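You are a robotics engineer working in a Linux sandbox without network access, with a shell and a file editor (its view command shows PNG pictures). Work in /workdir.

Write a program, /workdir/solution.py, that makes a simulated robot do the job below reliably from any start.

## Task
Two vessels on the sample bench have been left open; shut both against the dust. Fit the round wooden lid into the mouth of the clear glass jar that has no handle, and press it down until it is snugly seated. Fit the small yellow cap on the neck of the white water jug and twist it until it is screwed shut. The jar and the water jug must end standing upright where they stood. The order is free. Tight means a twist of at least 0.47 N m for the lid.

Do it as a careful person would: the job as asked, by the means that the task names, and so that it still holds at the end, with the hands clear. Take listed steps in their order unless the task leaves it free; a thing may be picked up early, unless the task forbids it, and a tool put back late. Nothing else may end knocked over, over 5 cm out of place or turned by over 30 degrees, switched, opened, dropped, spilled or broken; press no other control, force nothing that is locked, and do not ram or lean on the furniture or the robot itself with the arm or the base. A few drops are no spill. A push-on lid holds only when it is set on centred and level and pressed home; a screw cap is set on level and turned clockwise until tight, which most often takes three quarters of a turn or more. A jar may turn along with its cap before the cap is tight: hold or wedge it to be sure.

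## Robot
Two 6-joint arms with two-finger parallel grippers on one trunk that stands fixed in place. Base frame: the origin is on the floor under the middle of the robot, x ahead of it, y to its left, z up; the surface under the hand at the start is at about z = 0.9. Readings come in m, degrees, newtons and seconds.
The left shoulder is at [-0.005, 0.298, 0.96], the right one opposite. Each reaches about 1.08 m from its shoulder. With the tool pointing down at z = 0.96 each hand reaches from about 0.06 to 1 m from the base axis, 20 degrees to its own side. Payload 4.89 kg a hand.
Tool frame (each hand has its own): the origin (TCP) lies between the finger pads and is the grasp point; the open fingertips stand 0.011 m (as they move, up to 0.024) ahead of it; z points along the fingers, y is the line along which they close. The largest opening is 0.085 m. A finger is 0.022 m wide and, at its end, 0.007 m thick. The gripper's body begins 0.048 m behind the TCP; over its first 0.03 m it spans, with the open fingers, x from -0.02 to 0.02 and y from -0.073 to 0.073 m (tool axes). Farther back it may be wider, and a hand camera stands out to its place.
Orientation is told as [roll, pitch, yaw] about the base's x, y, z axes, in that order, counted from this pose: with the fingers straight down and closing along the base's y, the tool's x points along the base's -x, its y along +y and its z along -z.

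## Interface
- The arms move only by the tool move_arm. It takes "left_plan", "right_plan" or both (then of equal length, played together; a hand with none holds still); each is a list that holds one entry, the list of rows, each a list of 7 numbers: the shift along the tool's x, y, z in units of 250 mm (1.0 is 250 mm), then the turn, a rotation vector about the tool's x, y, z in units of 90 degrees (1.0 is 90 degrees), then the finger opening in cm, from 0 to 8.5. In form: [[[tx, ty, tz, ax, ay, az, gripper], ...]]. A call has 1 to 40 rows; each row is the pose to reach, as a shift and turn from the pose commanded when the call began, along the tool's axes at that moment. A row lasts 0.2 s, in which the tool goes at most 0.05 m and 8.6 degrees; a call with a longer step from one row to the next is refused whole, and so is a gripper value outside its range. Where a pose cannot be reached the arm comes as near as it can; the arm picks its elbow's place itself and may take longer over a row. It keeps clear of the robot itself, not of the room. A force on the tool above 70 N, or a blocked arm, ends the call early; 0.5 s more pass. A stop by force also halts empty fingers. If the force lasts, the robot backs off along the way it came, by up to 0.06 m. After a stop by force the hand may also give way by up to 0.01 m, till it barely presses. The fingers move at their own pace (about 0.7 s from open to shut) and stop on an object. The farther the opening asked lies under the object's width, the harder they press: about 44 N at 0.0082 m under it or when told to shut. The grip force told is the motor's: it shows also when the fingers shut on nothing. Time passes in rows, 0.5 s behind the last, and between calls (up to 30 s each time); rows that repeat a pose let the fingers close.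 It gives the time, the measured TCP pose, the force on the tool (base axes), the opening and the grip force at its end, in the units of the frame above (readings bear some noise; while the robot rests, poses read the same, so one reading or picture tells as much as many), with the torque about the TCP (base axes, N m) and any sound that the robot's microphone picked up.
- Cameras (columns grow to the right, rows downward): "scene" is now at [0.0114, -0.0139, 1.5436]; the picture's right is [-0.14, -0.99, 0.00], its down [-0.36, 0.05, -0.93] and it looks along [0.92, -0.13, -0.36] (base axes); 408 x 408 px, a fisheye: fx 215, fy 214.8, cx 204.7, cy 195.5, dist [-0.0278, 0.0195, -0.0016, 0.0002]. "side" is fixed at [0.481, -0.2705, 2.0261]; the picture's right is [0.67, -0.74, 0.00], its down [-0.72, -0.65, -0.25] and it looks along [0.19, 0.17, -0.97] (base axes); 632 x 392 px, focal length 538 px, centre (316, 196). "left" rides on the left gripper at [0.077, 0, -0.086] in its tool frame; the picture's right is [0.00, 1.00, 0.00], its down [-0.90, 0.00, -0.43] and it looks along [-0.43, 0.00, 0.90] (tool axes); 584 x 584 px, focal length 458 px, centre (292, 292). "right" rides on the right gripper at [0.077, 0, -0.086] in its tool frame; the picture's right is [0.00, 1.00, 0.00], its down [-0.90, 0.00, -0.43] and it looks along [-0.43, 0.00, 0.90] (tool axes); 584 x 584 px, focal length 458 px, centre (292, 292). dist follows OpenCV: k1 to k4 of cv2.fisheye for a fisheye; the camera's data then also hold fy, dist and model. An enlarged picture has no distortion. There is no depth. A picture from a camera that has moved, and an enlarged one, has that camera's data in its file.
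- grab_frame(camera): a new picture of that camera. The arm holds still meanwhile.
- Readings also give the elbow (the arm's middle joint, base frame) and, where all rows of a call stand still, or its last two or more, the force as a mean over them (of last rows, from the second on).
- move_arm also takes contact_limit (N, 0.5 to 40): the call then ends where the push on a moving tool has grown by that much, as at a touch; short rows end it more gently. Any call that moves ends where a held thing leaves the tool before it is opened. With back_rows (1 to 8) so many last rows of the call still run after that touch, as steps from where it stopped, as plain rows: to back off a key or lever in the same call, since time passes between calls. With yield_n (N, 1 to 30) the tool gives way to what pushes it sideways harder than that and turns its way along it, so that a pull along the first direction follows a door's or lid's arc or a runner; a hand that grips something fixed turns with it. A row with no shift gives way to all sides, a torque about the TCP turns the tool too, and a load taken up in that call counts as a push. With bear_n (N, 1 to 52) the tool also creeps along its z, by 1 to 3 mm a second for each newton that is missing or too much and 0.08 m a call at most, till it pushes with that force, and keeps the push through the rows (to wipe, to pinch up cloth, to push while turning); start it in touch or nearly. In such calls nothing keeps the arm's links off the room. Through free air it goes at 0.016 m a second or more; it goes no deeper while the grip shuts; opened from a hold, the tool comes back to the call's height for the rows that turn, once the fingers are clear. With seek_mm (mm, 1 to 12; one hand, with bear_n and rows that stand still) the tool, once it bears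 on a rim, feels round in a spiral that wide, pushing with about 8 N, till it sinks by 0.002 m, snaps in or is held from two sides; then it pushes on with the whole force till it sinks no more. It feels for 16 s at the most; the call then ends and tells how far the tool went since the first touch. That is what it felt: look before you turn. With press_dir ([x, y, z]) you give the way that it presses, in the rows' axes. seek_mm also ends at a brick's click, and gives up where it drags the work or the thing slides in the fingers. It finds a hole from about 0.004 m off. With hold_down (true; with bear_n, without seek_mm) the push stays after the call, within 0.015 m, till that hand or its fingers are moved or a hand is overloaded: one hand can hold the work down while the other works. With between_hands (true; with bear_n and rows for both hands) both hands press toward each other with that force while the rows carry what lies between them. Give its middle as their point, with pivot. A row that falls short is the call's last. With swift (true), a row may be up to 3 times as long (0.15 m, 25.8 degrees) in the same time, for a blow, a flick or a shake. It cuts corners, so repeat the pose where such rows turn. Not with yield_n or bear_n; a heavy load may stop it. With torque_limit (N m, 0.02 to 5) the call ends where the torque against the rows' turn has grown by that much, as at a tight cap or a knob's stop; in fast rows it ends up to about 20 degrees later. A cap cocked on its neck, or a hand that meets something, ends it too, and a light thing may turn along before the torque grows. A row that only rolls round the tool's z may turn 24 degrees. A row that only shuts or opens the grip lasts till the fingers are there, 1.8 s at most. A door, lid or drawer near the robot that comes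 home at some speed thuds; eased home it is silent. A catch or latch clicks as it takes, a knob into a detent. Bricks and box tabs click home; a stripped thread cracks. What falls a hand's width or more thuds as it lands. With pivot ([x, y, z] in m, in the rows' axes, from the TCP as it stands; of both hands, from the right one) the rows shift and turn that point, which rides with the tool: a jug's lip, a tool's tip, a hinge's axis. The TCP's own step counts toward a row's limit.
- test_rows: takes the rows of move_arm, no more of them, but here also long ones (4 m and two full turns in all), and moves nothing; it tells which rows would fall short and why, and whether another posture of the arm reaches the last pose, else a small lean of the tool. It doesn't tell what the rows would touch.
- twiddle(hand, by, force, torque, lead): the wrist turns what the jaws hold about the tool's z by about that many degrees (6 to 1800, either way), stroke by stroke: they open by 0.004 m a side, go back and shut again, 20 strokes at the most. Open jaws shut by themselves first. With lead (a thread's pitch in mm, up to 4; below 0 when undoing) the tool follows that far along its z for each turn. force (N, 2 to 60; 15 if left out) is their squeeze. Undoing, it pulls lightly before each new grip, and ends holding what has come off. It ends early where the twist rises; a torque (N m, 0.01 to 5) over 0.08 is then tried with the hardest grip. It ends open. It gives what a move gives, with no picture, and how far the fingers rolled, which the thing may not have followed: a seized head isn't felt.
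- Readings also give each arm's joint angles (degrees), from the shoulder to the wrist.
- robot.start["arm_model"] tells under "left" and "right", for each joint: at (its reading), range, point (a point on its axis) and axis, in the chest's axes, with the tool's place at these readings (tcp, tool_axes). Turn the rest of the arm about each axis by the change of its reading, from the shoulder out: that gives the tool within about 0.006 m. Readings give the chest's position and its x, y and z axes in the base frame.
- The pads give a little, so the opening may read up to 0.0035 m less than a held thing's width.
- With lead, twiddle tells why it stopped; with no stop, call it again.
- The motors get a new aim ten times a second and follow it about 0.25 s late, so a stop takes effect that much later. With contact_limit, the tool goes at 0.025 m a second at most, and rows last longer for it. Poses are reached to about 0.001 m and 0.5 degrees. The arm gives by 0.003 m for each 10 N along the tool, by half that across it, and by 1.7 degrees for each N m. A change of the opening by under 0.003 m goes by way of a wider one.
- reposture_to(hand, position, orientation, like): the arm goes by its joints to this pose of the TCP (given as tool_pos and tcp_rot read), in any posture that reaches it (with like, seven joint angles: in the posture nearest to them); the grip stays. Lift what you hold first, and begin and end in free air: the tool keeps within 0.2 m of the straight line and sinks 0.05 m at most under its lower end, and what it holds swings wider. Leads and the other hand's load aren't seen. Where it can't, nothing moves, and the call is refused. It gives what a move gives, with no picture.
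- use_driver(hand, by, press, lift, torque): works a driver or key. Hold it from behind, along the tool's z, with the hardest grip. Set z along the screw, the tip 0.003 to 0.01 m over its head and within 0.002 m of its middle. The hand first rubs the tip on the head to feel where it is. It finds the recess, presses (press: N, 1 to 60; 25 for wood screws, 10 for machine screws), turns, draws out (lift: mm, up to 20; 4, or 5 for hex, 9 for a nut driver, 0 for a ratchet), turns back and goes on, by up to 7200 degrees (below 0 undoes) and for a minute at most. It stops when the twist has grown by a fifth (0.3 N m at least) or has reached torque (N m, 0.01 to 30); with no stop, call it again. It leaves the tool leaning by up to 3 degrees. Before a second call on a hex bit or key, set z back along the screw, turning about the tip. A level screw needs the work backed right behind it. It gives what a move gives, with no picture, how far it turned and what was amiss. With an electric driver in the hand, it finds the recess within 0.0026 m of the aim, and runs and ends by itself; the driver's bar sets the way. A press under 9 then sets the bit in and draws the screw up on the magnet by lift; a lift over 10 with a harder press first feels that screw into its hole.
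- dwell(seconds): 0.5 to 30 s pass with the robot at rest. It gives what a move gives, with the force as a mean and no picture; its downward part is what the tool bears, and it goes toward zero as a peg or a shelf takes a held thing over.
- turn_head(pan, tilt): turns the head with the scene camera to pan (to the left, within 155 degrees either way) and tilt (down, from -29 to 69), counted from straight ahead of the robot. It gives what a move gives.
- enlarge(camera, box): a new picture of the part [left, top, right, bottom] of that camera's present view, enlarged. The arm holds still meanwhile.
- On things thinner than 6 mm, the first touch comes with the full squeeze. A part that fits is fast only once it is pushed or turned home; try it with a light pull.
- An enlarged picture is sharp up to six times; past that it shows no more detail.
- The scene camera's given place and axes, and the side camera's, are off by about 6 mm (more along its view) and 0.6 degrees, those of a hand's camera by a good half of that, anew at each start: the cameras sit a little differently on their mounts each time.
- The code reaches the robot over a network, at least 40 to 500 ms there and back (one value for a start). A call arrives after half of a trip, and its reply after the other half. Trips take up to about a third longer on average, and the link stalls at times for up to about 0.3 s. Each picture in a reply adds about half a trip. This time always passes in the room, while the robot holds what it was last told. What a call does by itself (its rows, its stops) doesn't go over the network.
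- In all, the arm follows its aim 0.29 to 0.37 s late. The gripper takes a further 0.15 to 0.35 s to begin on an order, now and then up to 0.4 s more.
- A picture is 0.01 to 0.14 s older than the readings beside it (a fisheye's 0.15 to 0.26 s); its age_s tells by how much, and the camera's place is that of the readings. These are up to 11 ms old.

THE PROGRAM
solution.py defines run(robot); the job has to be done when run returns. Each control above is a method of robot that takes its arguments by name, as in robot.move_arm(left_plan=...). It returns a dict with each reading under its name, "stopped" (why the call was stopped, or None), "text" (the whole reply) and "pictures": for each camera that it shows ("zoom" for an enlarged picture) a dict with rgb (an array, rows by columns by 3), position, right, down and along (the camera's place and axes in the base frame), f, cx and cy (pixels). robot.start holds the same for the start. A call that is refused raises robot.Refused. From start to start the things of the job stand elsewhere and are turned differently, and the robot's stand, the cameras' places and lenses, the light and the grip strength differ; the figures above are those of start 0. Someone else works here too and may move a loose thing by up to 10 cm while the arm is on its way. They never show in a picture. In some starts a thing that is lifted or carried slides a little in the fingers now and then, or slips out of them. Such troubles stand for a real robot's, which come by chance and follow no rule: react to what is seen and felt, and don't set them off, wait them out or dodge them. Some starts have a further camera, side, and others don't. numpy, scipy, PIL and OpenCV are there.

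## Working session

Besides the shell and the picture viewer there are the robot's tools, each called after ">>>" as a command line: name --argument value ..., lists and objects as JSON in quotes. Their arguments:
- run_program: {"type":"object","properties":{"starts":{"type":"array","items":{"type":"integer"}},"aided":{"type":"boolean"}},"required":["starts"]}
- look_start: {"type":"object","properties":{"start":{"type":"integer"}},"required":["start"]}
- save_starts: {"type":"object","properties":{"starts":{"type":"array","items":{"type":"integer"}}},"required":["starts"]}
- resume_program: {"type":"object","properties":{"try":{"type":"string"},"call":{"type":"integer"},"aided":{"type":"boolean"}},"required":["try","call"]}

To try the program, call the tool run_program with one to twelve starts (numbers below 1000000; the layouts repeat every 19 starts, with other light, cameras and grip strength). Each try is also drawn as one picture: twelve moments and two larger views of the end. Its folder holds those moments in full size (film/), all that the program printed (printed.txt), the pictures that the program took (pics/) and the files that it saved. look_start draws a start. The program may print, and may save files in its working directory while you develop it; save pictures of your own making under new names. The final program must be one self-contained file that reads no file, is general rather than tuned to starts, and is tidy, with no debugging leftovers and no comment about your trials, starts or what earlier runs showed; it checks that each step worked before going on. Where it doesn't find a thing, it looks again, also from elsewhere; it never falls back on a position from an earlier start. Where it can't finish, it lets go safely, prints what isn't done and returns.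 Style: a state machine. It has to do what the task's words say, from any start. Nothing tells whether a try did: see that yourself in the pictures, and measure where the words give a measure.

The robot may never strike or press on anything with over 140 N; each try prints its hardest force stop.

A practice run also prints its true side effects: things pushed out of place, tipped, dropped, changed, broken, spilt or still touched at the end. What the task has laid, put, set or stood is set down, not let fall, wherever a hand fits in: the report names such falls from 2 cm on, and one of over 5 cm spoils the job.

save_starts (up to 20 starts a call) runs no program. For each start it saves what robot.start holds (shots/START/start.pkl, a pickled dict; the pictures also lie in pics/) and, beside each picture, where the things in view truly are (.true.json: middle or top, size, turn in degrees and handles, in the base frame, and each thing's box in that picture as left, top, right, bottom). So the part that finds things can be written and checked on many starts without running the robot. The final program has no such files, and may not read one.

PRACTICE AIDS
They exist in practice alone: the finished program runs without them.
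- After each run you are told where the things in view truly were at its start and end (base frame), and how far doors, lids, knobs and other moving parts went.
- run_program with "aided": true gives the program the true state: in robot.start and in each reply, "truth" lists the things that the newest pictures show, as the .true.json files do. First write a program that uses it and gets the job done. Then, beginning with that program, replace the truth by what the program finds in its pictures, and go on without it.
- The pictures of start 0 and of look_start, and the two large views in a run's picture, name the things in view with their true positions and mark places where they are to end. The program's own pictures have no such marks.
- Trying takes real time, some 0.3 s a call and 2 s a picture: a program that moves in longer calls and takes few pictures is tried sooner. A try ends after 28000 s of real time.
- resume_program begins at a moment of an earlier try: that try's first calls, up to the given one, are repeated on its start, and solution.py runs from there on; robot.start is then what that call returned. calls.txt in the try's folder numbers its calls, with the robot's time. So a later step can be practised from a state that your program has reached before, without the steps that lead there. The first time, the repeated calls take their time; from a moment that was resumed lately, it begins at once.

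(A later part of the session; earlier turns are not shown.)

```bash
cd /workdir; cat src/p2.py
```

```text
# ---------------------------------------------------------------- finding things

class Round:
    """An upright round thing: its radius at the foot and at the top, and the colour that sets it off."""

    def __init__(self, radii, heights, colour, contrast):
        self.radii, self.heights, self.colour, self.contrast = radii, heights, colour, contrast

    def outline(self, view, places, count):
        """Points of the silhouette at each place, the level directions out of it, and which of them count."""
        (r0, r1), (z0, z1) = self.radii, self.heights
        towards = view.place[:2] - places
        facing = np.arctan2(towards[:, 1], towards[:, 0])[:, None]
        widened = r0 + (r1 - r0) * (view.place[2] - z0) / (z1 - z0)
        grazing = np.arccos(np.minimum(widened / (np.linalg.norm(towards, axis=1) + 1e-9), 1))[:, None]
        around = np.linspace(-np.pi, np.pi, count, endpoint=False)[None]
        rises = np.linspace(0.05, 0.95, int(count * (z1 - z0) / (2 * np.pi * r1)))[None]
        ones = np.ones_like(grazing)
        angle = facing + np.hstack([around * ones, grazing + 0 * rises, -grazing + 0 * rises])
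        rise = np.hstack([abs(around) >= grazing, rises * ones, rises * ones])
        counts = np.hstack([around * ones < 9, (grazing > 0.3) & (rises > 0), (grazing > 0.3) & (rises > 0)])
        outward = np.dstack([np.cos(angle), np.sin(angle), 0 * angle])
        points = outward * (r0 + (r1 - r0) * rise)[..., None]
        points[..., :2] += places[:, None]
        points[..., 2] = z0 + (z1 - z0) * rise
        return points, outward, counts

    def evidence(self, views, places, margin):
        """For each place, how plainly the views show this thing's silhouette there (1 at best)."""
        total, weight = np.zeros(len(places)), np.zeros(len(places))
        for view in views:
            points, outward, counts = self.outline(view, places, 24)
            colour = cv2.GaussianBlur(self.colour(view).astype(np.float32), (0, 0), 1.2)
            inner, outer = view.project(points - margin * outward), view.project(points + margin * outward)
            counts = counts & (sample(view.open, inner) * sample(view.open, outer) > 0.9)
            step = np.clip((sample(colour, inner) - sample(colour, outer)) / self.contrast, -1, 1)
            total += (step * counts).mean(axis=1)
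            weight += counts.mean(axis=1)
        return total / (weight + 0.1 * len(views))

    def peaks(self, views, margin, near=None, reach=0.0):
        """The likeliest places, best first, on the whole bench or within reach of near."""
        grid = bench_grid(1.25 * min(margin, 0.008))[..., :2]
        inside = np.linalg.norm(grid - near[:2], axis=2) <= reach if near is not None else np.ones(grid.shape[:2], bool)
        evidence = np.full(inside.shape, -1.0)
        evidence[inside] = self.evidence(views, grid[inside], margin)
        tops = inside & (evidence == ndimage.maximum_filter(evidence, 5))
        return grid[tops][np.argsort(-evidence[tops])[:12]]

    def search(self, views, near=None, reach=0.0):
        """The likeliest place and its evidence."""
        places = self.peaks(views, 0.004, near, reach)
        around = box(range(-3, 4), range(-3, 4), (0,))[:, :2]
        for step, margin in ((0.002, 0.002), (0.0007, 0.0015)):
            trials = places[:, None] + step * around
            evidence = self.evidence(views, trials.reshape(-1, 2), margin).reshape(len(places), -1)
            places = trials[np.arange(len(places)), evidence.argmax(axis=1)]
        return places[evidence.max(axis=1).argmax()], evidence.max()

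    def refine(self, views, place):
        """The place at which the silhouette lies best on the edges in the views."""
        place = np.array(place[:2], float)
        colours = [self.colour(view).astype(np.float32) for view in views]
        for span in (0.004, 0.0025):
            offsets = np.linspace(-span, span, 21)
            rows, shifts = [], []
            for view, colour in zip(views, colours):
                points, outward, counts = (a[0] for a in self.outline(view, place[None], 120))
                pixels = view.project(points[:, None] + offsets[:, None] * outward[:, None])
                fall = -np.gradient(ndimage.uniform_filter1d(sample(colour, pixels), 3, axis=0), axis=1)
                peak = fall[:, 1:-1].argmax(axis=1) + 1
                index = np.arange(len(peak))
                before, most, after = (fall[index, peak + k] for k in (-1, 0, 1))
                good = (counts & (sample(view.open, pixels).min(axis=1) > 0.9) & (most >= np.maximum(before, after))
                        & (most > 0.05 * self.contrast))
                shifts.append((offsets[peak] + vertex(before, most, after) * span / 10)[good])
                rows.append(np.column_stack([outward[:, :2], np.ones(len(peak))])[good])
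            rows, shifts = np.vstack(rows), np.concatenate(shifts)
            fit = least_squares(lambda p: np.append(rows @ p - shifts * 1000, p * [0.3, 0.3, 1]), np.zeros(3),
                                loss="cauchy", f_scale=0.6)
            place += fit.x[:2] / 1000
        return place


class Mouth(Round):
    """The water jug's open mouth: a level ring on top of white plastic."""

    def outline(self, view, places, count):
        outward = circle(count) * np.ones((len(places), 1, 1))
        points = outward * self.radii[1] + np.column_stack([places, np.full(len(places), self.heights[1])])[:, None]
        return points, outward, np.ones(points.shape[:2], bool)

    def evidence(self, views, places, margin):
        plastic, weight = np.zeros(len(places)), np.full(len(places), 1e-6)
        for view in views:
            pixels = view.project(self.outline(view, places, 8)[0] - 0.025 * UP)
            plastic += sample(view.white() * view.open, pixels).sum(axis=1)
            weight += sample(view.open, pixels).sum(axis=1)
        return super().evidence(views, places, margin) * np.minimum(1.5 * plastic / weight, 1)


def lid_at(foot):
    return Round((LID_RADIUS,) * 2, (foot + PLUG_HEIGHT, foot + LID_HEIGHT), View.lid_colour, 0.6)


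def cap_at(foot):
    return Round((CAP_RADIUS,) * 2, (foot, foot + CAP_HEIGHT), View.yellow, 0.6)


JAR = Round((JAR_RADIUS - 0.001,) * 2, (BENCH, JAR_TOP), View.shade, 0.08)
MEASURING_JUG = Round((0.0505, 0.0585), (BENCH, BENCH + 0.144), View.shade, 0.08)
JUG = Round((0.055, 0.04), (BENCH + 0.02, BENCH + 0.16), View.white, 0.6)
MOUTH = Mouth((MOUTH_RADIUS,) * 2, (MOUTH_TOP,) * 2, View.hollow, 0.15)


class Grip:
    """How the cap sits in the fingers: its foot in the tool's frame, and the hand's lean at which it is level."""

    BODY = drum((0, 0), CAP_RADIUS - 0.001, 0, CAP_HEIGHT)
    FACE = np.vstack([radius * circle(72) + CAP_HEIGHT * UP for radius in np.arange(0.008, 0.0205, 0.0005)])

    def __init__(self, view, foot):
        """Starts from a view of the gripped cap while its foot still stands at a known point of the bench."""
        self.foot, self.lean = view.pose.local(foot) * [1, 0, 1], -view.pose.angles[1]
        self.seen = self.fit(view, self.fit(view, np.append(self.foot * 1000, self.lean)))
        detail = cv2.GaussianBlur(view.light, (0, 0), 1.2) - cv2.GaussianBlur(view.light, (0, 0), 3)
        self.upside_down = np.percentile(abs(sample(detail, self.pixels(view, self.seen, self.FACE))), 75) > 0.03
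        view.camera.place[1] -= self.seen[1] / 1000
        self.seen[1] = 0

    @staticmethod
    def pixels(view, state, points):
        """Where points of the cap show, for a state of its foot (in mm) and the lean."""
        return view.project(view.pose.point(Pose.putting(state[:3] / 1000, np.zeros(3), 0, state[3], SHUT).local(points)))

    def fit(self, view, guess):
        """The state at which the cap's silhouette lies best on the edge of the yellow."""
        ways, outline = circle(72)[:, :2], self.pixels(view, guess, self.BODY)
        middle = outline.mean(axis=0)
        radii = ((outline - middle) @ ways.T).max(axis=0)[:, None] + np.arange(-30, 30)
        rays = middle + radii[..., None] * ways[:, None]
        rise = ndimage.gaussian_filter1d(sample(np.clip(view.warm - view.red, 0, 1), rays), 1.5, axis=1, order=1)
        edge = rays[np.arange(len(rays)), rise.argmin(axis=1)]

        def misfit(state):
            outside = edge @ ways.T - (self.pixels(view, state, self.BODY) @ ways.T).max(axis=0)
            return np.append(outside.max(axis=1), (state - guess) / (3, 3, 3, 5))

        return least_squares(misfit, guess, loss="cauchy", f_scale=1.5).x

    def follow(self, view):
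        """Takes in how far the cap has slid, and leaves the cap out of the view."""
        before, self.seen = self.seen, self.fit(view, self.seen)
        self.foot = self.foot + (self.seen - before)[:3] * [0.001, 0, 0.001]
        self.lean += self.seen[3] - before[3]
        view.hide(view.pose.point(self.holding((0, 0), 0, 0).local(drum((0, 0), CAP_RADIUS, 0, CAP_HEIGHT))))

    def holding(self, place, foot, yaw):
        """The pose that holds the cap level, with its foot at this place and height."""
        return Pose.putting(self.foot, at(place, foot), yaw, self.lean, SHUT)


class Room:
    """Where the things of the job stand, and how near a hand would come to them and to the other clutter."""

    STEP = 0.008
    BULK = {"jar": ((0.051, LID_SEAT + LID_HEIGHT),), "measuring jug": ((0.066, BENCH + 0.145),),
            "jug": ((0.058, BENCH + 0.17), (0.026, CAP_SEAT + CAP_HEIGHT)),
            "lid": ((LID_RADIUS, BENCH + LID_HEIGHT),), "cap": ((CAP_RADIUS, BENCH + CAP_HEIGHT),)}

    def __init__(self, views, places):
        """Clutter may stand wherever no view sees the bare bench past it."""
        self.places = places
        grid = bench_grid(self.STEP)
        self.origin = grid[0, 0] + self.STEP / 2 * UP
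        cells = grid[:, :, None] + np.arange(self.STEP / 2, 0.3, self.STEP)[:, None] * UP
        bare, seen = np.zeros(cells.shape[:3]), np.zeros(cells.shape[:3])
        for view in views:
            pixels = view.project(cells)
            bare += sample(cv2.morphologyEx(view.wood(), cv2.MORPH_CLOSE, np.ones((9, 9))), pixels)
            seen += sample(view.open, pixels)
        plain = ndimage.binary_opening(bare[..., 0] > np.maximum(0.75 * seen[..., 0], 0.5), np.ones((5, 5)))
        labels = ndimage.label(plain)[0]
        largest = labels == np.bincount(labels[plain], minlength=1).argmax()
        bench = cv2.fillConvexPoly(np.zeros(plain.shape, np.uint8), cv2.convexHull(np.argwhere(largest)[:, ::-1]), 1)
        self.to_edge = ndimage.distance_transform_edt(np.pad(bench, 1))[1:-1, 1:-1] * self.STEP
        cluttered = self.to_edge > 2.5 * self.STEP
        for name, place in places.items():
            cluttered &= np.linalg.norm(grid[..., :2] - place, axis=2) > self.BULK[name][0][0] + 0.012
        filled = np.cumprod(bare < 0.15 * seen + 0.4, axis=2) * cluttered[..., None] > 0
        self.to_any = (ndimage.distance_transform_edt(~filled) - 0.5) * self.STEP
        filled[..., int(0.1 / self.STEP):] = False
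        self.to_low = (ndimage.distance_transform_edt(~filled) - 0.5) * self.STEP

    def look_up(self, field, points):
        return ndimage.map_coordinates(field, ((points - self.origin) / self.STEP).T[:field.ndim], order=1, mode="nearest")

    def inland(self, place):
        """How far a place lies from the bench's edge."""
        return self.look_up(self.to_edge, at(place, BENCH)[None])[0]

    def clearance(self, points, radii=0.0, but=()):
        """The distance to what surely stands there, and to what may: tall clutter, and the measuring jug's handle."""
        def to_cylinder(place, radius, top):
            out, above = np.linalg.norm(points[:, :2] - place, axis=1) - radius, points[:, 2] - top
            return np.where(np.maximum(out, above) > 0, np.hypot(np.maximum(out, 0), np.maximum(above, 0)),
                            np.maximum(out, above))

        sure, maybe = [self.look_up(self.to_low, points)], [self.look_up(self.to_any, points)]
        for name, place in self.places.items():
            if name not in but:
                sure += [to_cylinder(place, *size) for size in self.BULK[name]]
        if "measuring jug" in self.places:
            maybe.append(to_cylinder(self.places["measuring jug"], 0.105, BENCH + 0.13))
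        return (np.array(sure) - radii).min(), (np.array(maybe) - radii).min()

    def ease(self, poses, but=()):
        """How freely the hands fit at these poses: below 0 they do not, and at 1 they have ample room."""
        if not within_reach(poses):
            return -1.0
        sure, maybe = np.min([self.clearance(*Arm(hand, pose).spheres(), but) for hand, pose in poses.items()], axis=0)
        if len(poses) == 2:
            sure = min(sure, gap_between(poses))
        return min(sure - 0.004, 0.02) / 0.02 * (0.85 + 0.15 * np.clip(maybe / 0.02, -1, 1))
```

```bash
cd /workdir; cat src/p3.py
```

```text
# ---------------------------------------------------------------- moving

class Arms:
    """Moves the hands through poses in the base frame, and takes their pictures."""

    GIVE = np.array([0.0003, 0.0003, 0.0005])
    ROWS_A_CALL = 24

    def __init__(self, robot):
        self.robot, self.readings = robot, robot.start
        self.aim = {hand: self.pose(hand).opened(OPEN) for hand in HANDS}
        self.cameras = {hand: Camera(robot.start["pictures"][hand], self.pose(hand)) for hand in HANDS}

    def pose(self, hand):
        roll, pitch, yaw = self.readings[hand + "_tcp_rot"]
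        middle = -25 * SIDE[hand]
        angles = (roll, pitch, (yaw - middle + 180) % 360 - 180 + middle)
        return Pose(self.readings[hand + "_tool_pos"], angles, self.readings[hand + "_width"])

    def force(self, hand):
        return np.array(self.readings[hand + "_contact_force"])

    def torque(self, hand, pivot):
        """The torque on the hand about a point of the tool."""
        return self.readings[hand + "_ft_torque"] - np.cross(self.pose(hand).axes @ pivot, self.force(hand))

    def look(self, hand, reply=None):
        reply = reply or self.robot.grab_frame(camera=hand)
        view = View(self.cameras[hand], self.pose(hand), reply["pictures"][hand]["rgb"])
        other = HANDS[hand == "left"]
        points = Arm(other, self.pose(other)).hand_points()
        if ((points - view.place) @ view.axes[2]).min() > 0.02:
            view.hide(points)
        return view

    def move(self, *stations, step=0.04, turn=7.0, rest=0, **options):
        """Goes straight from station to station (each a pose by hand); tells whether the way was cut short."""
        rows, last = [], {hand: self.aim[hand] for hand in stations[0]}
        for station in stations:
            count = int(np.ceil(max(max(np.linalg.norm(pose.place - last[hand].place) / step,
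                                        abs(pose.angles - last[hand].angles).sum() / turn, 1)
                                    for hand, pose in station.items())))
            rows += [{hand: last[hand].towards(pose, k / count) for hand, pose in station.items()}
                     for k in range(1, count + 1)]
            last = station
        calls = [rows[k:k + self.ROWS_A_CALL] for k in range(0, len(rows), self.ROWS_A_CALL)]
        calls[-1] += [last] * rest
        for call in calls:
            plans = {hand + "_plan": [[self.row(self.aim[hand], row[hand]) for row in call]] for hand in last}
            self.readings = self.robot.move_arm(**plans, **options)
            self.aim.update(call[-1])
            if self.readings["stopped"] or not all(self.arrived(hand) for hand in last):
                for hand in last:
                    self.aim[hand] = self.pose(hand).shifted(-self.force(hand) * self.GIVE).opened(call[-1][hand].opening)
                return True
        for hand in last:
            if np.linalg.norm(self.force(hand)) < 2:
                self.aim[hand] = self.pose(hand).towards(self.aim[hand], 0.5)
        return False

    @staticmethod
    def row(start, pose):
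        turn = Rotation.from_matrix(start.axes.T @ pose.axes).as_rotvec(degrees=True)
        return [float(value) for value in (*start.local(pose.place) / 0.25, *turn / 90, pose.opening * 100)]

    def arrived(self, hand):
        pose, aim, load = self.pose(hand), self.aim[hand], np.linalg.norm(self.force(hand))
        return (np.linalg.norm(pose.place - aim.place) < 0.008 + 0.001 * load
                and abs(pose.angles - aim.angles).max() < 2.5 + 0.2 * load)

    def go(self, *stations, **options):
        if self.move(*stations, **options):
            raise Trouble("a hand was stopped on its way")

    def touch(self, station, limit=3.0):
        """Feels its way to the station; tells whether it met something."""
        return self.move(station, step=0.0015, contact_limit=limit)

    def rise(self, hands, z=TRAVEL_HEIGHT):
        """Straight up, or as near to that as the arm reaches; a stop for a thing left behind is passed over."""
        for _ in range(3):
            station = {hand: self.aim[hand].raised(z) for hand in hands if self.aim[hand].place[2] < z - 0.005}
            for hand in station:
                for _ in range(15):
                    if not Arm(hand, station[hand]).reaches:
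                        station[hand] = station[hand].shifted(-0.01 * heading(Arm.bearing(hand, station[hand].place)))
            if not station or not self.move(station, step=0.03):
                return
        raise Trouble("a hand could not be raised")

    def travel(self, station, **options):
        """Goes to a station over the things on the bench, by a way that is in reach and keeps the arms apart."""
        self.rise(station)
        start = {hand: self.aim[hand] for hand in station}
        turned = {hand: Pose(start[hand].place, pose.angles, pose.opening) for hand, pose in station.items()}
        shifted = {hand: Pose(pose.place, start[hand].angles, pose.opening) for hand, pose in station.items()}
        drawn_in = {hand: Pose((0.42, 0.24 * SIDE[hand], TRAVEL_HEIGHT + 0.04), pose.angles, pose.opening)
                    for hand, pose in shifted.items()}
        spun = {hand: Pose(drawn_in[hand].place, pose.angles, pose.opening) for hand, pose in station.items()}
        for way in ([station], [turned, station], [shifted, station], [drawn_in, spun, station]):
            passed = [{hand: a[hand].towards(b[hand], share) for hand in station}
                      for a, b in zip([start] + way, way) for share in np.linspace(0.1, 1, 10)]
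            if all(within_reach(poses) and gap_between({**self.aim, **poses}) > 0.015 for poses in passed):
                break
        self.go(*way, **options)

    def adjust(self, hand, pivot, shift, turn=(0, 0, 0), rate=5.0, rest=3):
        """A small shift and a small turn about a point of the tool."""
        pose = self.aim[hand].turned(pivot, turn).shifted(np.clip(shift, -0.012, 0.012))
        return self.move({hand: pose}, step=0.004, turn=rate, rest=rest)

    def bear(self, hand, pivot, force, turn=0.0):
        """Works towards a plumb push of this force, while turning clockwise about a point of the tool."""
        return self.adjust(hand, pivot, (self.force(hand) - force * UP) * self.GIVE, (0, 0, -turn))

    def unload(self, hand):
        for _ in range(6):
            if self.force(hand)[2] > 4:
                self.bear(hand, np.zeros(3), max(self.force(hand)[2] - 20, 0))

    def feel_in(self, hand):
        """Lets the robot feel round a rim, bearing straight down, till what the hand holds sinks over it."""
        aim = self.aim[hand]
        self.readings = self.robot.move_arm(**{hand + "_plan": [[self.row(aim, aim)] * 3]}, bear_n=8, seek_mm=7,
                                            press_dir=[float(value) for value in -UP @ aim.axes])
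        self.aim[hand] = self.pose(hand).opened(aim.opening)

    def set_opening(self, hands, opening):
        self.move({hand: self.aim[hand].opened(opening) for hand in hands}, rest=3)
```

```bash
cd /workdir; head -c 29000 src/p4.py
```

```text
# ---------------------------------------------------------------- the job

LID_OPENING, LID_LEAN, LID_GRIP, LID_SQUEEZE = 0.05, 12, 0.017, 12
CAP_OPENING = 0.062
RUN_DOWN_FORCE, SNUG = 18, 0.17
TWIST_FORCE, TWIST_OPENING, TIGHT = 62, 0.036, 0.55
TIPPING_LEANS = (-55, 35)


def around_lid(place, foot, axis, gap):
    """Both hands, face to face along the axis, each with its fingertips this gap away from the lid's edge."""
    corner = np.array([-FINGER_HALF_WIDTH, 0, fingertip(LID_OPENING)])
    out = (np.sqrt(LID_RADIUS**2 - LID_OPENING**2 / 4) + gap) * heading(axis)
    centre = at(place, foot + LID_GRIP)
    return {"left": Pose.putting(corner, centre + out, axis - 180, LID_LEAN, LID_OPENING),
            "right": Pose.putting(corner, centre - out, axis, LID_LEAN, LID_OPENING)}


def around_cap(place, foot, yaw, lean, opening=CAP_OPENING):
    """The right hand with its pads beside the cap and the fingertips just above its lower edge."""
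    grip = foot + 0.003 + FINGER_HALF_WIDTH * abs(np.sin(np.radians(lean))) + 0.007 * np.cos(np.radians(lean))
    return Pose.putting(np.array([0, 0, fingertip(2 * CAP_RADIUS) - 0.007]), at(place, grip), yaw, lean, opening)


def lowest_edge(opening, lean):
    """The point of the tool that is midway between where the fingertips meet a level top."""
    return np.array([FINGER_HALF_WIDTH * np.sign(lean), 0, fingertip(opening)])


def looking_at(hand, target, yaw, distance):
    """The steepest pose in reach that has the target in the clear part of the hand camera's picture."""
    for lean in range(-10, 45, 5):
        pose = Pose.putting(np.array([0.077 - 0.3 * distance, 0, 0.954 * distance - 0.086]), target, yaw, lean, OPEN)
        pose = pose.raised(TRAVEL_HEIGHT + 0.02)
        if Arm(hand, pose).reaches:
            break
    return pose


class Job:
    """The state machine: each state does one step, checks it, and returns the next state."""

    ROUNDS, PATIENCE = 6, 6
    VESSEL = {"lid": "jar", "cap": "jug"}
    REST = {hand: Pose((0.36, 0.36 * SIDE[hand], BENCH + 0.34), (0, 0, 0), OPEN) for hand in HANDS}
    SURVEY = ({"left": Pose((0.42, 0.14, BENCH + 0.37), (0, -8, 0), OPEN),
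               "right": Pose((0.54, -0.22, BENCH + 0.38), (0, -14, 0), OPEN)},
              {"left": Pose((0.54, 0.15, BENCH + 0.37), (0, 20, 55), OPEN),
               "right": Pose((0.57, -0.22, BENCH + 0.38), (0, 15, -55), OPEN)},
              {"left": Pose((0.53, 0.28, BENCH + 0.37), (0, 0, -75), OPEN),
               "right": Pose((0.6, -0.31, BENCH + 0.37), (0, 0, 75), OPEN)})
    ELSEWHERE = ({"left": (0.5, 0.35), "right": (0.5, -0.1)}, {"left": (0.5, 0.05), "right": (0.55, -0.42)},
                 {"left": (0.78, 0.15), "right": (0.8, -0.4)}, {"left": (0.65, 0.35), "right": (0.8, -0.1)})

    def __init__(self, robot):
        self.arms = Arms(robot)
        self.views = [self.arms.look(hand, robot.start) for hand in HANDS]
        self.room, self.unvisited = None, []
        self.task, self.patience = "lid", self.PATIENCE
        self.rounds = dict.fromkeys(self.VESSEL, self.ROUNDS)
        self.on_vessel, self.done, self.troubles = set(), set(), {}
        self.resting_place = None
        self.axis = self.gap = None
        self.yaw = self.lean = self.grip = None
        self.grip_force, self.best_twists = 35.0, []

    def run(self):
        state = self.survey
        while state:
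            try:
                state = state()
            except (Trouble, self.arms.robot.Refused) as trouble:
                state = self.note(trouble)
        for task, vessel in self.VESSEL.items():
            print(f"The {vessel} is shut." if task in self.done else
                  f"Not done: the {vessel} is not shut with its {task}; {self.troubles.get(task, 'it was not tried')}.")

    def again(self, state, why):
        """Goes back to an earlier state, so long as this has not happened too often in the round."""
        self.patience -= 1
        if self.patience < 0:
            raise Trouble(why)
        return state

    def note(self, trouble):
        """A trouble ends the present task's round; the state that clears up after it follows."""
        self.troubles[self.task] = str(trouble)
        self.rounds[self.task] -= 1
        return self.let_go if self.rounds[self.task] > -3 else None

    def open_tasks(self):
        return [task for task, rounds in self.rounds.items() if task not in self.done and rounds > 0]

    def missing(self, task):
        return [name for name in (task, self.VESSEL[task]) if name not in {*self.room.places, *self.on_vessel}]

    def next_task(self):
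        if not self.open_tasks():
            return self.retire
        self.task, self.patience = self.open_tasks()[0], self.PATIENCE
        if self.missing(self.task):
            raise Trouble(f"the {self.missing(self.task)[0]} was not found")
        if self.task == "lid":
            return self.press_lid if "lid" in self.on_vessel else self.reach_for_lid
        return self.run_cap_down if "cap" in self.on_vessel else self.reach_for_cap

    def retire(self):
        self.arms.travel(self.REST)

    def let_go(self):
        """Sets down whatever is held, and lifts the hands clear."""
        if self.resting_place:
            self.set_down()
        for hand in HANDS:
            self.arms.unload(hand)
        if self.arms.aim["right"].opening == SHUT and self.arms.pose("right").opening > 0.01:
            self.arms.set_opening(["right"], CAP_OPENING)
        self.arms.rise(HANDS)
        return self.survey if self.open_tasks() else self.retire

    def set_down(self):
        """Brings what is held to its resting place, lowers it till it touches, and opens the hands."""
        arms, station, self.resting_place = self.arms, self.resting_place, None
        if max(apart(arms.aim[hand].place, pose.place) for hand, pose in station.items()) > 0.015:
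            height = max(TRAVEL_HEIGHT - 0.025, *(arms.aim[hand].place[2] for hand in station))
            arms.move({hand: arms.aim[hand].raised(height) for hand in station}, step=0.01)
            if len(station) == 2:
                arms.move(*self.lid_way(self.room.places["lid"], BENCH + 0.205, station["right"].angles[2]), step=0.01)
            else:
                arms.move({hand: pose.raised(height) for hand, pose in station.items()}, step=0.02)
        if not arms.move({hand: pose.shifted(0.012 * UP) for hand, pose in station.items()}, contact_limit=6):
            arms.touch({hand: pose.shifted(-0.004 * UP) for hand, pose in station.items()})
        arms.set_opening(station, OPEN if len(station) == 2 else CAP_OPENING)

    # ------------------------------------------------------------ looking round

    def survey(self):
        self.views = [] if self.room else self.views
        for station in self.SURVEY:
            self.arms.travel(station)
            self.views += [self.arms.look(hand) for hand in HANDS]
        if not self.room:
            calibrate(list(self.arms.cameras.values()), self.views)
        self.unvisited = list(self.ELSEWHERE)
        return self.find_things

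    def look_elsewhere(self):
        self.arms.travel({hand: looking_at(hand, at(place, BENCH), Arm.bearing(hand, np.array(place)), 0.45)
                          for hand, place in self.unvisited.pop(0).items()})
        self.views += [self.arms.look(hand) for hand in HANDS]
        return self.find_things

    def find_things(self):
        found = {}
        for name, shape, least in (("jar", JAR, 0.4), ("measuring jug", MEASURING_JUG, 0.4), ("cap", cap_at(BENCH), 0.25),
                                   ("lid", lid_at(BENCH), 0.35), ("lid on jar", lid_at(LID_SEAT), 0.35)):
            place, evidence = shape.search(self.views)
            if evidence > least:
                found[name] = (evidence, shape.refine(self.views, place))
        for rivals, distance in ((("lid", "lid on jar"), np.inf), (("jar", "measuring jug"), 0.08)):
            if {*rivals} <= {*found} and apart(*(found[name][1] for name in rivals)) < distance:
                del found[min(rivals, key=lambda name: found[name][0])]
        self.on_vessel = set()
        if "lid on jar" in found:
            found["jar"] = found.pop("lid on jar")
            self.on_vessel.add("lid")
        self.room = Room(self.views, {name: place for name, (_, place) in found.items()})
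        self.find_jug()
        if self.unvisited and any(self.missing(task) for task in self.open_tasks()):
            return self.look_elsewhere
        return self.next_task

    def find_jug(self):
        """Looks closely at each white thing in turn, till one has the jug's mouth or the cap on top."""
        self.arms.travel({"left": self.REST["left"]})
        for guess in [place for place in JUG.peaks(self.views, 0.03) if self.room.inland(place) > 0][:4]:
            close = []
            for aside in (-30, 30):
                yaw = Arm.bearing("right", guess) + aside
                self.arms.travel({"right": looking_at("right", at(guess, MOUTH_TOP - 0.02), yaw, 0.28)})
                close.append(self.arms.look("right"))
            for shape in (cap_at(CAP_SEAT), MOUTH):
                place, evidence = shape.search(close, guess, 0.13)
                if evidence > 0.45:
                    if shape is not MOUTH:
                        self.on_vessel.add("cap")
                        self.room.places.pop("cap", None)
                    self.room = Room(self.views + close, {**self.room.places, "jug": shape.refine(close, place)})
                    return

    def spot(self, name, shape, views):
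        """Finds a thing again near its last place; tells how far it has moved."""
        before = self.room.places[name]
        place, evidence = shape.search(views, before, 0.13)
        if evidence < 0.35:
            raise Trouble(f"the {name} was not seen near its place")
        self.room.places[name] = shape.refine(views, place)
        return apart(before, self.room.places[name])

    def still_there(self, name, shape, views):
        place = self.room.places[name]
        return apart(shape.search(views, place, 0.13)[0], place) < 0.007

    # ------------------------------------------------------------ the lid

    def lid_axes(self, place, foot):
        """The ease of holding the lid at this place and height, by axis."""
        but = ["lid"] if foot == BENCH else ["lid", "jar"]
        return {axis: self.room.ease(around_lid(place, foot, axis, 0.008), but)
                if within_reach(around_lid(place, BENCH + 0.215, axis, 0.008)) else -1.0
                for axis in np.arange(-10, 200, 2.5)}

    def over_lid(self, foot, *places):
        """The hand that best puts its shut fingertips on the lid's middle at these places, the fingertips, its poses."""
        options = []
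        for hand, lean, aside in itertools.product(HANDS, (0, 15, 30), range(-90, 91, 15)):
            tips, yaw = lowest_edge(SHUT, lean), Arm.bearing(hand, places[0]) + aside
            poses = [Pose.putting(tips, at(place, foot + LID_HEIGHT), yaw, lean, SHUT) for place in places]
            ease = min(self.room.ease({hand: pose}, ["lid" if foot == BENCH else "jar"]) for pose in poses)
            if ease > 0 and within_reach({hand: poses[0].raised(TRAVEL_HEIGHT)}):
                options.append((ease - lean / 100 - abs(aside) / 1000, hand, tips, poses))
        if not options:
            raise Trouble("there is no room for a hand over the lid")
        return max(options, key=lambda option: option[0])[1:]

    def hover_alone(self, hand, pose):
        other = HANDS[hand == "left"]
        self.arms.travel({other: self.REST[other]})
        self.arms.travel({hand: pose.raised(TRAVEL_HEIGHT)})

    def touch_top(self, hand, pose):
        """Lowers the fingertips onto a top that should lie at this pose; tells how much higher it lies."""
        self.arms.go({hand: pose.shifted(0.016 * UP)}, contact_limit=4)
        if not self.arms.touch({hand: pose.shifted(-0.01 * UP)}):
            raise Trouble(f"the {self.task} was not felt under the fingertips")
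        return self.arms.pose(hand).place[2] - pose.place[2]

    def reach_for_lid(self):
        arms, places = self.arms, self.room.places
        eases, at_jar = self.lid_axes(places["lid"], BENCH), self.lid_axes(places["jar"], LID_SEAT)
        self.axis = max(eases, key=lambda axis: eases[axis] + 0.1 * at_jar[axis])
        if eases[self.axis] < 0.1:
            return self.again(self.slide_lid, "there is no room for both hands at the lid")
        arms.travel(around_lid(places["lid"], BENCH + 0.215, self.axis, 0.008))
        if self.spot("lid", lid_at(BENCH), [arms.look(hand) for hand in HANDS]) > 0.008:
            return self.again(self.reach_for_lid, "the lid kept moving")
        return self.grasp_lid

    def slide_lid(self):
        """Draws the lid along the bench under one hand's fingertips, to where both hands fit round it."""
        arms, room, lid = self.arms, self.room, self.room.places["lid"]
        targets = []
        for distance, way in itertools.product((0.025, 0.05, 0.08, 0.12), circle(12)):
            path = at(lid, BENCH + 0.012) + np.linspace(0.25, 1, 6)[:, None] * distance * way
            if room.inland(path[-1]) > LID_RADIUS + 0.02 and room.clearance(path, LID_RADIUS, ["lid"])[0] > 0.003:
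                targets.append((max(self.lid_axes(path[-1], BENCH).values()), distance, path[-1, :2]))
        ease, _, target = max(targets, key=lambda target: target[0] - 3 * target[1], default=(0, 0, lid))
        if ease < 0.2:
            raise Trouble("there is no room for both hands near the lid")
        hand, tips, (start, end) = self.over_lid(BENCH, lid, target)
        self.hover_alone(hand, start)
        if self.spot("lid", lid_at(BENCH), [arms.look(hand)]) > 0.008:
            return self.reach_for_lid
        self.touch_top(hand, start)
        arms.bear(hand, tips, 8)
        arms.go({hand: arms.aim[hand].shifted(end.place - start.place)}, step=0.004, contact_limit=14)
        arms.rise([hand])
        self.spot("lid", lid_at(BENCH), [arms.look(hand)])
        return self.reach_for_lid

    def grasp_lid(self):
        arms, lid = self.arms, self.room.places["lid"]
        arms.go(around_lid(lid, BENCH + 0.07, self.axis, 0.008), contact_limit=4)
        if not self.still_there("lid", lid_at(BENCH), [arms.look(hand) for hand in HANDS]):
            arms.rise(HANDS)
            self.spot("lid", lid_at(BENCH), [arms.look(hand) for hand in HANDS])
            return self.again(self.reach_for_lid, "the lid kept moving")
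        self.close_on_lid(lid, BENCH, 0.007)
        self.resting_place = around_lid(lid, BENCH, self.axis, self.gap)
        self.shift_lid(lid, BENCH + 0.205, self.axis)
        return self.hover_lid

    def close_on_lid(self, place, foot, gap):
        arms = self.arms
        arms.go(around_lid(place, foot + 0.02, self.axis, gap), contact_limit=4)
        arms.go(around_lid(place, foot, self.axis, gap), step=0.003, contact_limit=4)
        for self.gap in np.arange(-0.003, -0.0095, -0.001):
            arms.go(around_lid(place, foot, self.axis, self.gap), step=0.002, rest=3)
            if self.squeeze() > LID_SQUEEZE:
                return
        raise Trouble("the lid was not felt between the hands")

    def squeeze(self):
        return (self.arms.force("left") - self.arms.force("right")) @ heading(self.axis) / 2

    def lid_way(self, place, foot, axis):
        """The stations that carry the lid straight to a place, while the hands turn about it."""
        middle = (self.arms.aim["left"].place + self.arms.aim["right"].place) / 2
        start = np.append(middle - UP * around_lid(middle, 0, 0, 0)["left"].place, self.arms.aim["right"].angles[2])
        way = np.linspace(start, (place[0], place[1], foot, axis), int(abs(axis - start[3]) / 2) + 2)[1:]
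        return [around_lid((x, y), z, angle, self.gap) for x, y, z, angle in way]

    def shift_lid(self, place, foot, axis):
        stopped = self.arms.move(*self.lid_way(place, foot, axis), step=0.01, rest=3)
        self.axis = axis
        if self.squeeze() < 3:
            self.resting_place = None
            raise Trouble("the lid slipped from the hands")
        if stopped:
            raise Trouble("the hands were stopped while they carried the lid")

    def jar_axis(self):
        eases = self.lid_axes(self.room.places["jar"], LID_SEAT)
        axis = max(eases, key=lambda axis: eases[axis] - abs(axis - (self.axis or 0)) / 300)
        if eases[axis] < 0:
            raise Trouble("there is no room for both hands at the jar")
        return axis

    def spot_jar_under_lid(self, foot):
        views = [self.arms.look(hand) for hand in HANDS]
        for view in views:
            view.hide(drum(self.room.places["jar"], LID_RADIUS, foot, foot + LID_HEIGHT))
        return self.spot("jar", JAR, views)

    def hover_lid(self):
        axis = self.jar_axis()
        for foot in (BENCH + 0.205, JAR_TOP + 0.012):
            jar = self.room.places["jar"]
            self.shift_lid(jar, foot, axis)
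            if self.spot_jar_under_lid(foot) > 0.006:
                self.shift_lid(jar, BENCH + 0.205, axis)
                return self.again(self.hover_lid, "the jar kept moving")
        return self.seat_lid

    def seat_lid(self):
        """Lowers the lid in small steps; wherever it bears on the rim, it is moved away from that side."""
        arms, jar, foot = self.arms, self.room.places["jar"], JAR_TOP + 0.003
        self.shift_lid(jar, foot, self.axis)
        aim = 2 * jar - np.mean([arms.pose(hand).place[:2] for hand in HANDS], axis=0)
        for _ in range(30):
            foot -= 0.0015
            self.shift_lid(aim, foot, self.axis)
            if sum(arms.force(hand)[2] for hand in HANDS) > 3:
                if foot < LID_SEAT + 0.002:
                    return self.release_lid
                torque = sum(arms.torque(hand, arms.pose(hand).local(at(aim, foot))) for hand in HANDS)
                side = np.cross(UP, torque)[:2]
                foot += 0.003
                self.shift_lid(aim, foot, self.axis)
                aim = aim - 0.0015 * side / np.linalg.norm(side)
            if foot < LID_SEAT - 0.006 or apart(aim, jar) > 0.012:
                break
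        self.shift_lid(aim, BENCH + 0.205, self.axis)
        return self.again(self.hover_lid, "the lid did not go into the jar's mouth")

    def release_lid(self):
        self.resting_place = None
        self.arms.set_opening(HANDS, OPEN)
        self.arms.rise(HANDS)
        self.room.places.pop("lid", None)
        self.on_vessel.add("lid")
        return self.press_lid

    def press_lid(self):
        arms = self.arms
        hand, tips, (pose,) = self.over_lid(LID_SEAT, self.room.places["jar"])
        self.hover_alone(hand, pose)
        if self.spot("jar", lid_at(LID_SEAT), [arms.look(hand)]) > 0.007:
            return self.again(self.press_lid, "the jar kept moving")
        proud = self.touch_top(hand, pose)
        if proud < 0.003:
            for force in (15, 35, 35):
                arms.bear(hand, tips, force)
            proud = arms.pose(hand).place[2] - pose.place[2]
            arms.unload(hand)
        arms.rise([hand])
        if proud > 0.002:
            return self.again(self.centre_lid, "the lid did not go home in the jar")
        self.done.add("lid")
        return self.next_task

    def centre_lid(self):
        """Closes both hands round the jar's middle, so that a lid that has caught on the rim drops in."""
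        self.axis = self.jar_axis()
        self.arms.travel(around_lid(self.room.places["jar"], BENCH + 0.215, self.axis, 0.014))
        self.spot_jar_under_lid(JAR_TOP)
        self.close_on_lid(self.room.places["jar"], LID_SEAT + 0.004, 0.014)
        return self.release_lid

    # ------------------------------------------------------------ the cap

    def swing(self, pose_at):
        """The widest run of yaws, from high to low, over which the right hand fits at the jug."""
        middle = round(Arm.bearing("right", self.room.places["jug"]))
        runs = [[]]
        for yaw in range(middle + 55, middle - 56, -5):
            pose = pose_at(yaw)
            if within_reach({"right": pose.shifted(0.045 * UP)}) and self.room.ease({"right": pose}, ["jug", "cap"]) > 0:
                runs[-1].append(yaw)
            else:
                runs.append([])
        widest = max(runs, key=len) or [middle]
        return widest[0], widest[-1]

    def cap_swing(self, lean):
        return self.swing(lambda yaw: around_cap(self.room.places["jug"], CAP_SEAT, yaw, lean))

    def suits_jug(self, lean):
        return all(np.subtract(*self.cap_swing(lean + slid)) >= 20 for slid in (-6, 6))

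    def check_grip(self):
        if abs(self.arms.pose("right").opening - 2 * CAP_RADIUS) > 0.004:
            self.resting_place = None
            raise Trouble("the cap is not in the fingers")

    def close_on_cap(self):
        self.arms.set_opening(["right"], SHUT)
        self.check_grip()
        self.grip_force = self.arms.readings["right_grip_force"]

    def reach_for_cap(self):
        arms, places = self.arms, self.room.places
        arms.travel({"left": self.REST["left"]})
        arms.travel({"right": looking_at("right", at(places["cap"], BENCH), Arm.bearing("right", places["cap"]), 0.38)})
        self.spot("cap", cap_at(BENCH), [arms.look("right")])
        merits = {}
        for lean in (22, 28, 34, 40, 12, 0, -15):
            merit = 0.9 * self.suits_jug(lean) - abs(lean - 22) / 80
            for yaw in range(-110, 170, 5):
                pose = around_cap(places["cap"], BENCH, yaw, lean)
                ease = self.room.ease({"right": pose}, ["cap"])
                if ease > -0.3 and within_reach({"right": pose.raised(TRAVEL_HEIGHT)}):
                    merits[yaw, lean] = merit + ease - abs(yaw - 20) / 1000
        if not merits:
            raise Trouble("there is no room for the hand at the cap")
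        self.yaw, self.lean = max(merits, key=merits.get)
        return self.grasp_cap

    def grasp_cap(self):
        arms, cap = self.arms, self.room.places["cap"]
        pose = around_cap(cap, BENCH, self.yaw, self.lean)
        arms.travel({"right": pose.raised(TRAVEL_HEIGHT)})
        arms.go({"right": pose.shifted(0.05 * UP)}, contact_limit=4)
        if not self.still_there("cap", cap_at(BENCH), [arms.look("right")]):
            return self.again(self.reach_for_cap, "the cap kept moving")
        self.lower_round_cap(pose)
        self.grip = Grip(arms.look("right"), at(cap, BENCH))
        self.resting_place = {"right": arms.aim["right"]}
        if self.grip.upside_down or not self.suits_jug(self.lean):
            return self.again(self.park_cap, "the cap could not be taken the right way up")
        return self.hover_cap

    def lower_round_cap(self, pose):
        self.arms.go({"right": pose.shifted(0.026 * UP)}, contact_limit=4)
        self.arms.go({"right": pose}, step=0.003, contact_limit=4)
        self.close_on_cap()

    def park_cap(self):
        """Sets the cap down at the nearest place where the hand can lean either way over it."""
        room, cap = self.room, self.room.places["cap"]
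        options = []
        for place in cap + box(*[np.linspace(-0.21, 0.21, 15)] * 2, (0,))[:, :2]:
            if room.inland(place) > 0.06 and room.clearance(at(place, BENCH + 0.03)[None], 0.05, ["cap"])[0] > 0:
                for yaw in range(-60, 130, 20):
                    poses = [around_cap(place, BENCH, yaw, lean) for lean in (*TIPPING_LEANS, -10)]
                    if all(within_reach({"right": pose.raised(TRAVEL_HEIGHT)}) for pose in poses):
                        ease = min(room.ease({"right": pose}, ["cap"]) for pose in poses)
                        options.append((ease - 2 * apart(place, cap), ease, yaw, place))
        _, ease, self.yaw, place = max(options, key=lambda option: option[0], default=(0, 0, 0, cap))
        if ease <= 0:
            raise Trouble("there is no clear place for the cap")
        if apart(place, cap) > 0.015:
            self.resting_place = {"right": self.grip.holding(place, BENCH, self.yaw)}
            room.places["cap"] = place
        self.set_down()
        return self.turn_cap_over if self.grip.upside_down else self.reach_for_cap

    def turn_cap_over(self):
        """Tips the cap onto its side, takes it afresh, and tips it on by another quarter turn."""
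        arms, places = self.arms, self.room.places
        arms.travel({"right": looking_at("right", at(places["cap"], BENCH), self.yaw, 0.38)})
        if self.spot("cap", cap_at(BENCH), [arms.look("right")]) > 0.015:
            return self.reach_for_cap
        back, forward = (around_cap(places["cap"], BENCH, self.yaw, lean, SHUT) for lean in TIPPING_LEANS)

        def on_side(flat, turn):
            middle = flat.local(at(places["cap"], BENCH + CAP_HEIGHT / 2))
            return flat.turned(middle, (0, turn, 0)).shifted((CAP_RADIUS - CAP_HEIGHT / 2) * UP)

        arms.travel({"right": back.raised(TRAVEL_HEIGHT).opened(CAP_OPENING)})
        arms.go({"right": back.shifted(0.03 * UP).opened(CAP_OPENING)}, contact_limit=4)
        for start, end in ((back, on_side(back, -90)), (on_side(forward, 90), forward)):
            arms.go({"right": start.opened(CAP_OPENING)}, step=0.004, contact_limit=6)
            self.close_on_cap()
            self.resting_place = {"right": end}
            arms.go({"right": start.shifted(0.02 * UP)}, {"right": end.shifted(0.016 * UP)}, step=0.01)
            self.check_grip()
            self.set_down()
        return self.reach_for_cap

    def look_past_cap(self):
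        self.check_grip()
        view = self.arms.look("right")
        self.grip.follow(view)
        return view

    def hover_cap(self):
        arms, places = self.arms, self.room.places
        arms.rise(["right"])
        self.look_past_cap()
        first, last = self.cap_swing(self.grip.lean)
        if first == last:
            raise Trouble("the cap cannot be held level over the jug")
        arms.travel({"right": self.grip.holding(places["jug"], NECK_TOP + 0.045, (first + last) / 2)})
        if self.spot("jug", MOUTH, [self.look_past_cap()]) < 0.012:
            arms.go({"right": self.grip.holding(places["jug"], NECK_TOP + 0.022, (first + last) / 2)})
            if self.spot("jug", MOUTH, [self.look_past_cap()]) < 0.006:
                return self.set_cap
        return self.again(self.hover_cap, "the jug kept moving")

    def set_cap(self):
        arms, places = self.arms, self.room.places

        def foot():
            return arms.pose("right").point(self.grip.foot)

        pose = self.grip.holding(places["jug"], CAP_SEAT, arms.aim["right"].angles[2])
        touched = (arms.move({"right": pose.shifted(0.026 * UP)}, step=0.004, contact_limit=4)
                   or arms.touch({"right": pose.shifted(-0.008 * UP)}))
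        if touched and foot()[2] > CAP_SEAT + 0.009:
            arms.feel_in("right")
        self.check_grip()
        if not touched or abs(foot()[2] - CAP_SEAT - 0.002) > 0.007:
            return self.again(self.hover_cap, "the cap did not go over the jug's neck")
        places["jug"], self.resting_place = foot()[:2], None
        del places["cap"]
        self.on_vessel.add("cap")
        arms.set_opening(["right"], CAP_OPENING)
        return self.run_cap_down

    def over_jug(self, pose):
        """Holds the hand a little above a pose at the cap on the jug; tells whether the cap is still there."""
        arms, above = self.arms, pose.shifted(0.04 * UP).opened(CAP_OPENING)
        if apart(arms.aim["right"].place, pose.place) > 0.03:
            self.hover_alone("right", pose)
        else:
            arms.rise(["right"], above.place[2])
        arms.go({"right": above})
        return self.spot("jug", cap_at(CAP_SEAT), [arms.look("right")]) < 0.008

    def run_cap_down(self):
        """Turns the cap in the grip, stroke by stroke, till it is snug; bearing down keeps the jug from turning."""
        arms, places = self.arms, self.room.places
        lean = max((22, 28, 34, 40), key=lambda lean: np.subtract(*self.cap_swing(lean)) - lean)
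        first, last = self.cap_swing(lean)
        if first - last < 30:
            raise Trouble("the jug is out of the hand's reach")
        if not self.over_jug(around_cap(places["jug"], CAP_SEAT, first, lean)):
            return self.again(self.run_cap_down, "the jug kept moving")
        pose = around_cap(places["jug"], CAP_SEAT, first, lean)
        pivot, steps = pose.local(at(places["jug"], CAP_SEAT)), round((first - last) / 15)
        self.lower_round_cap(pose)
        for _ in range(800 // (first - last)):
            arms.bear("right", pivot, RUN_DOWN_FORCE)
            for _ in range(steps):
                arms.bear("right", pivot, RUN_DOWN_FORCE, (first - last) / steps)
                snug = arms.torque("right", pivot)[2] > SNUG
                if snug:
       
```

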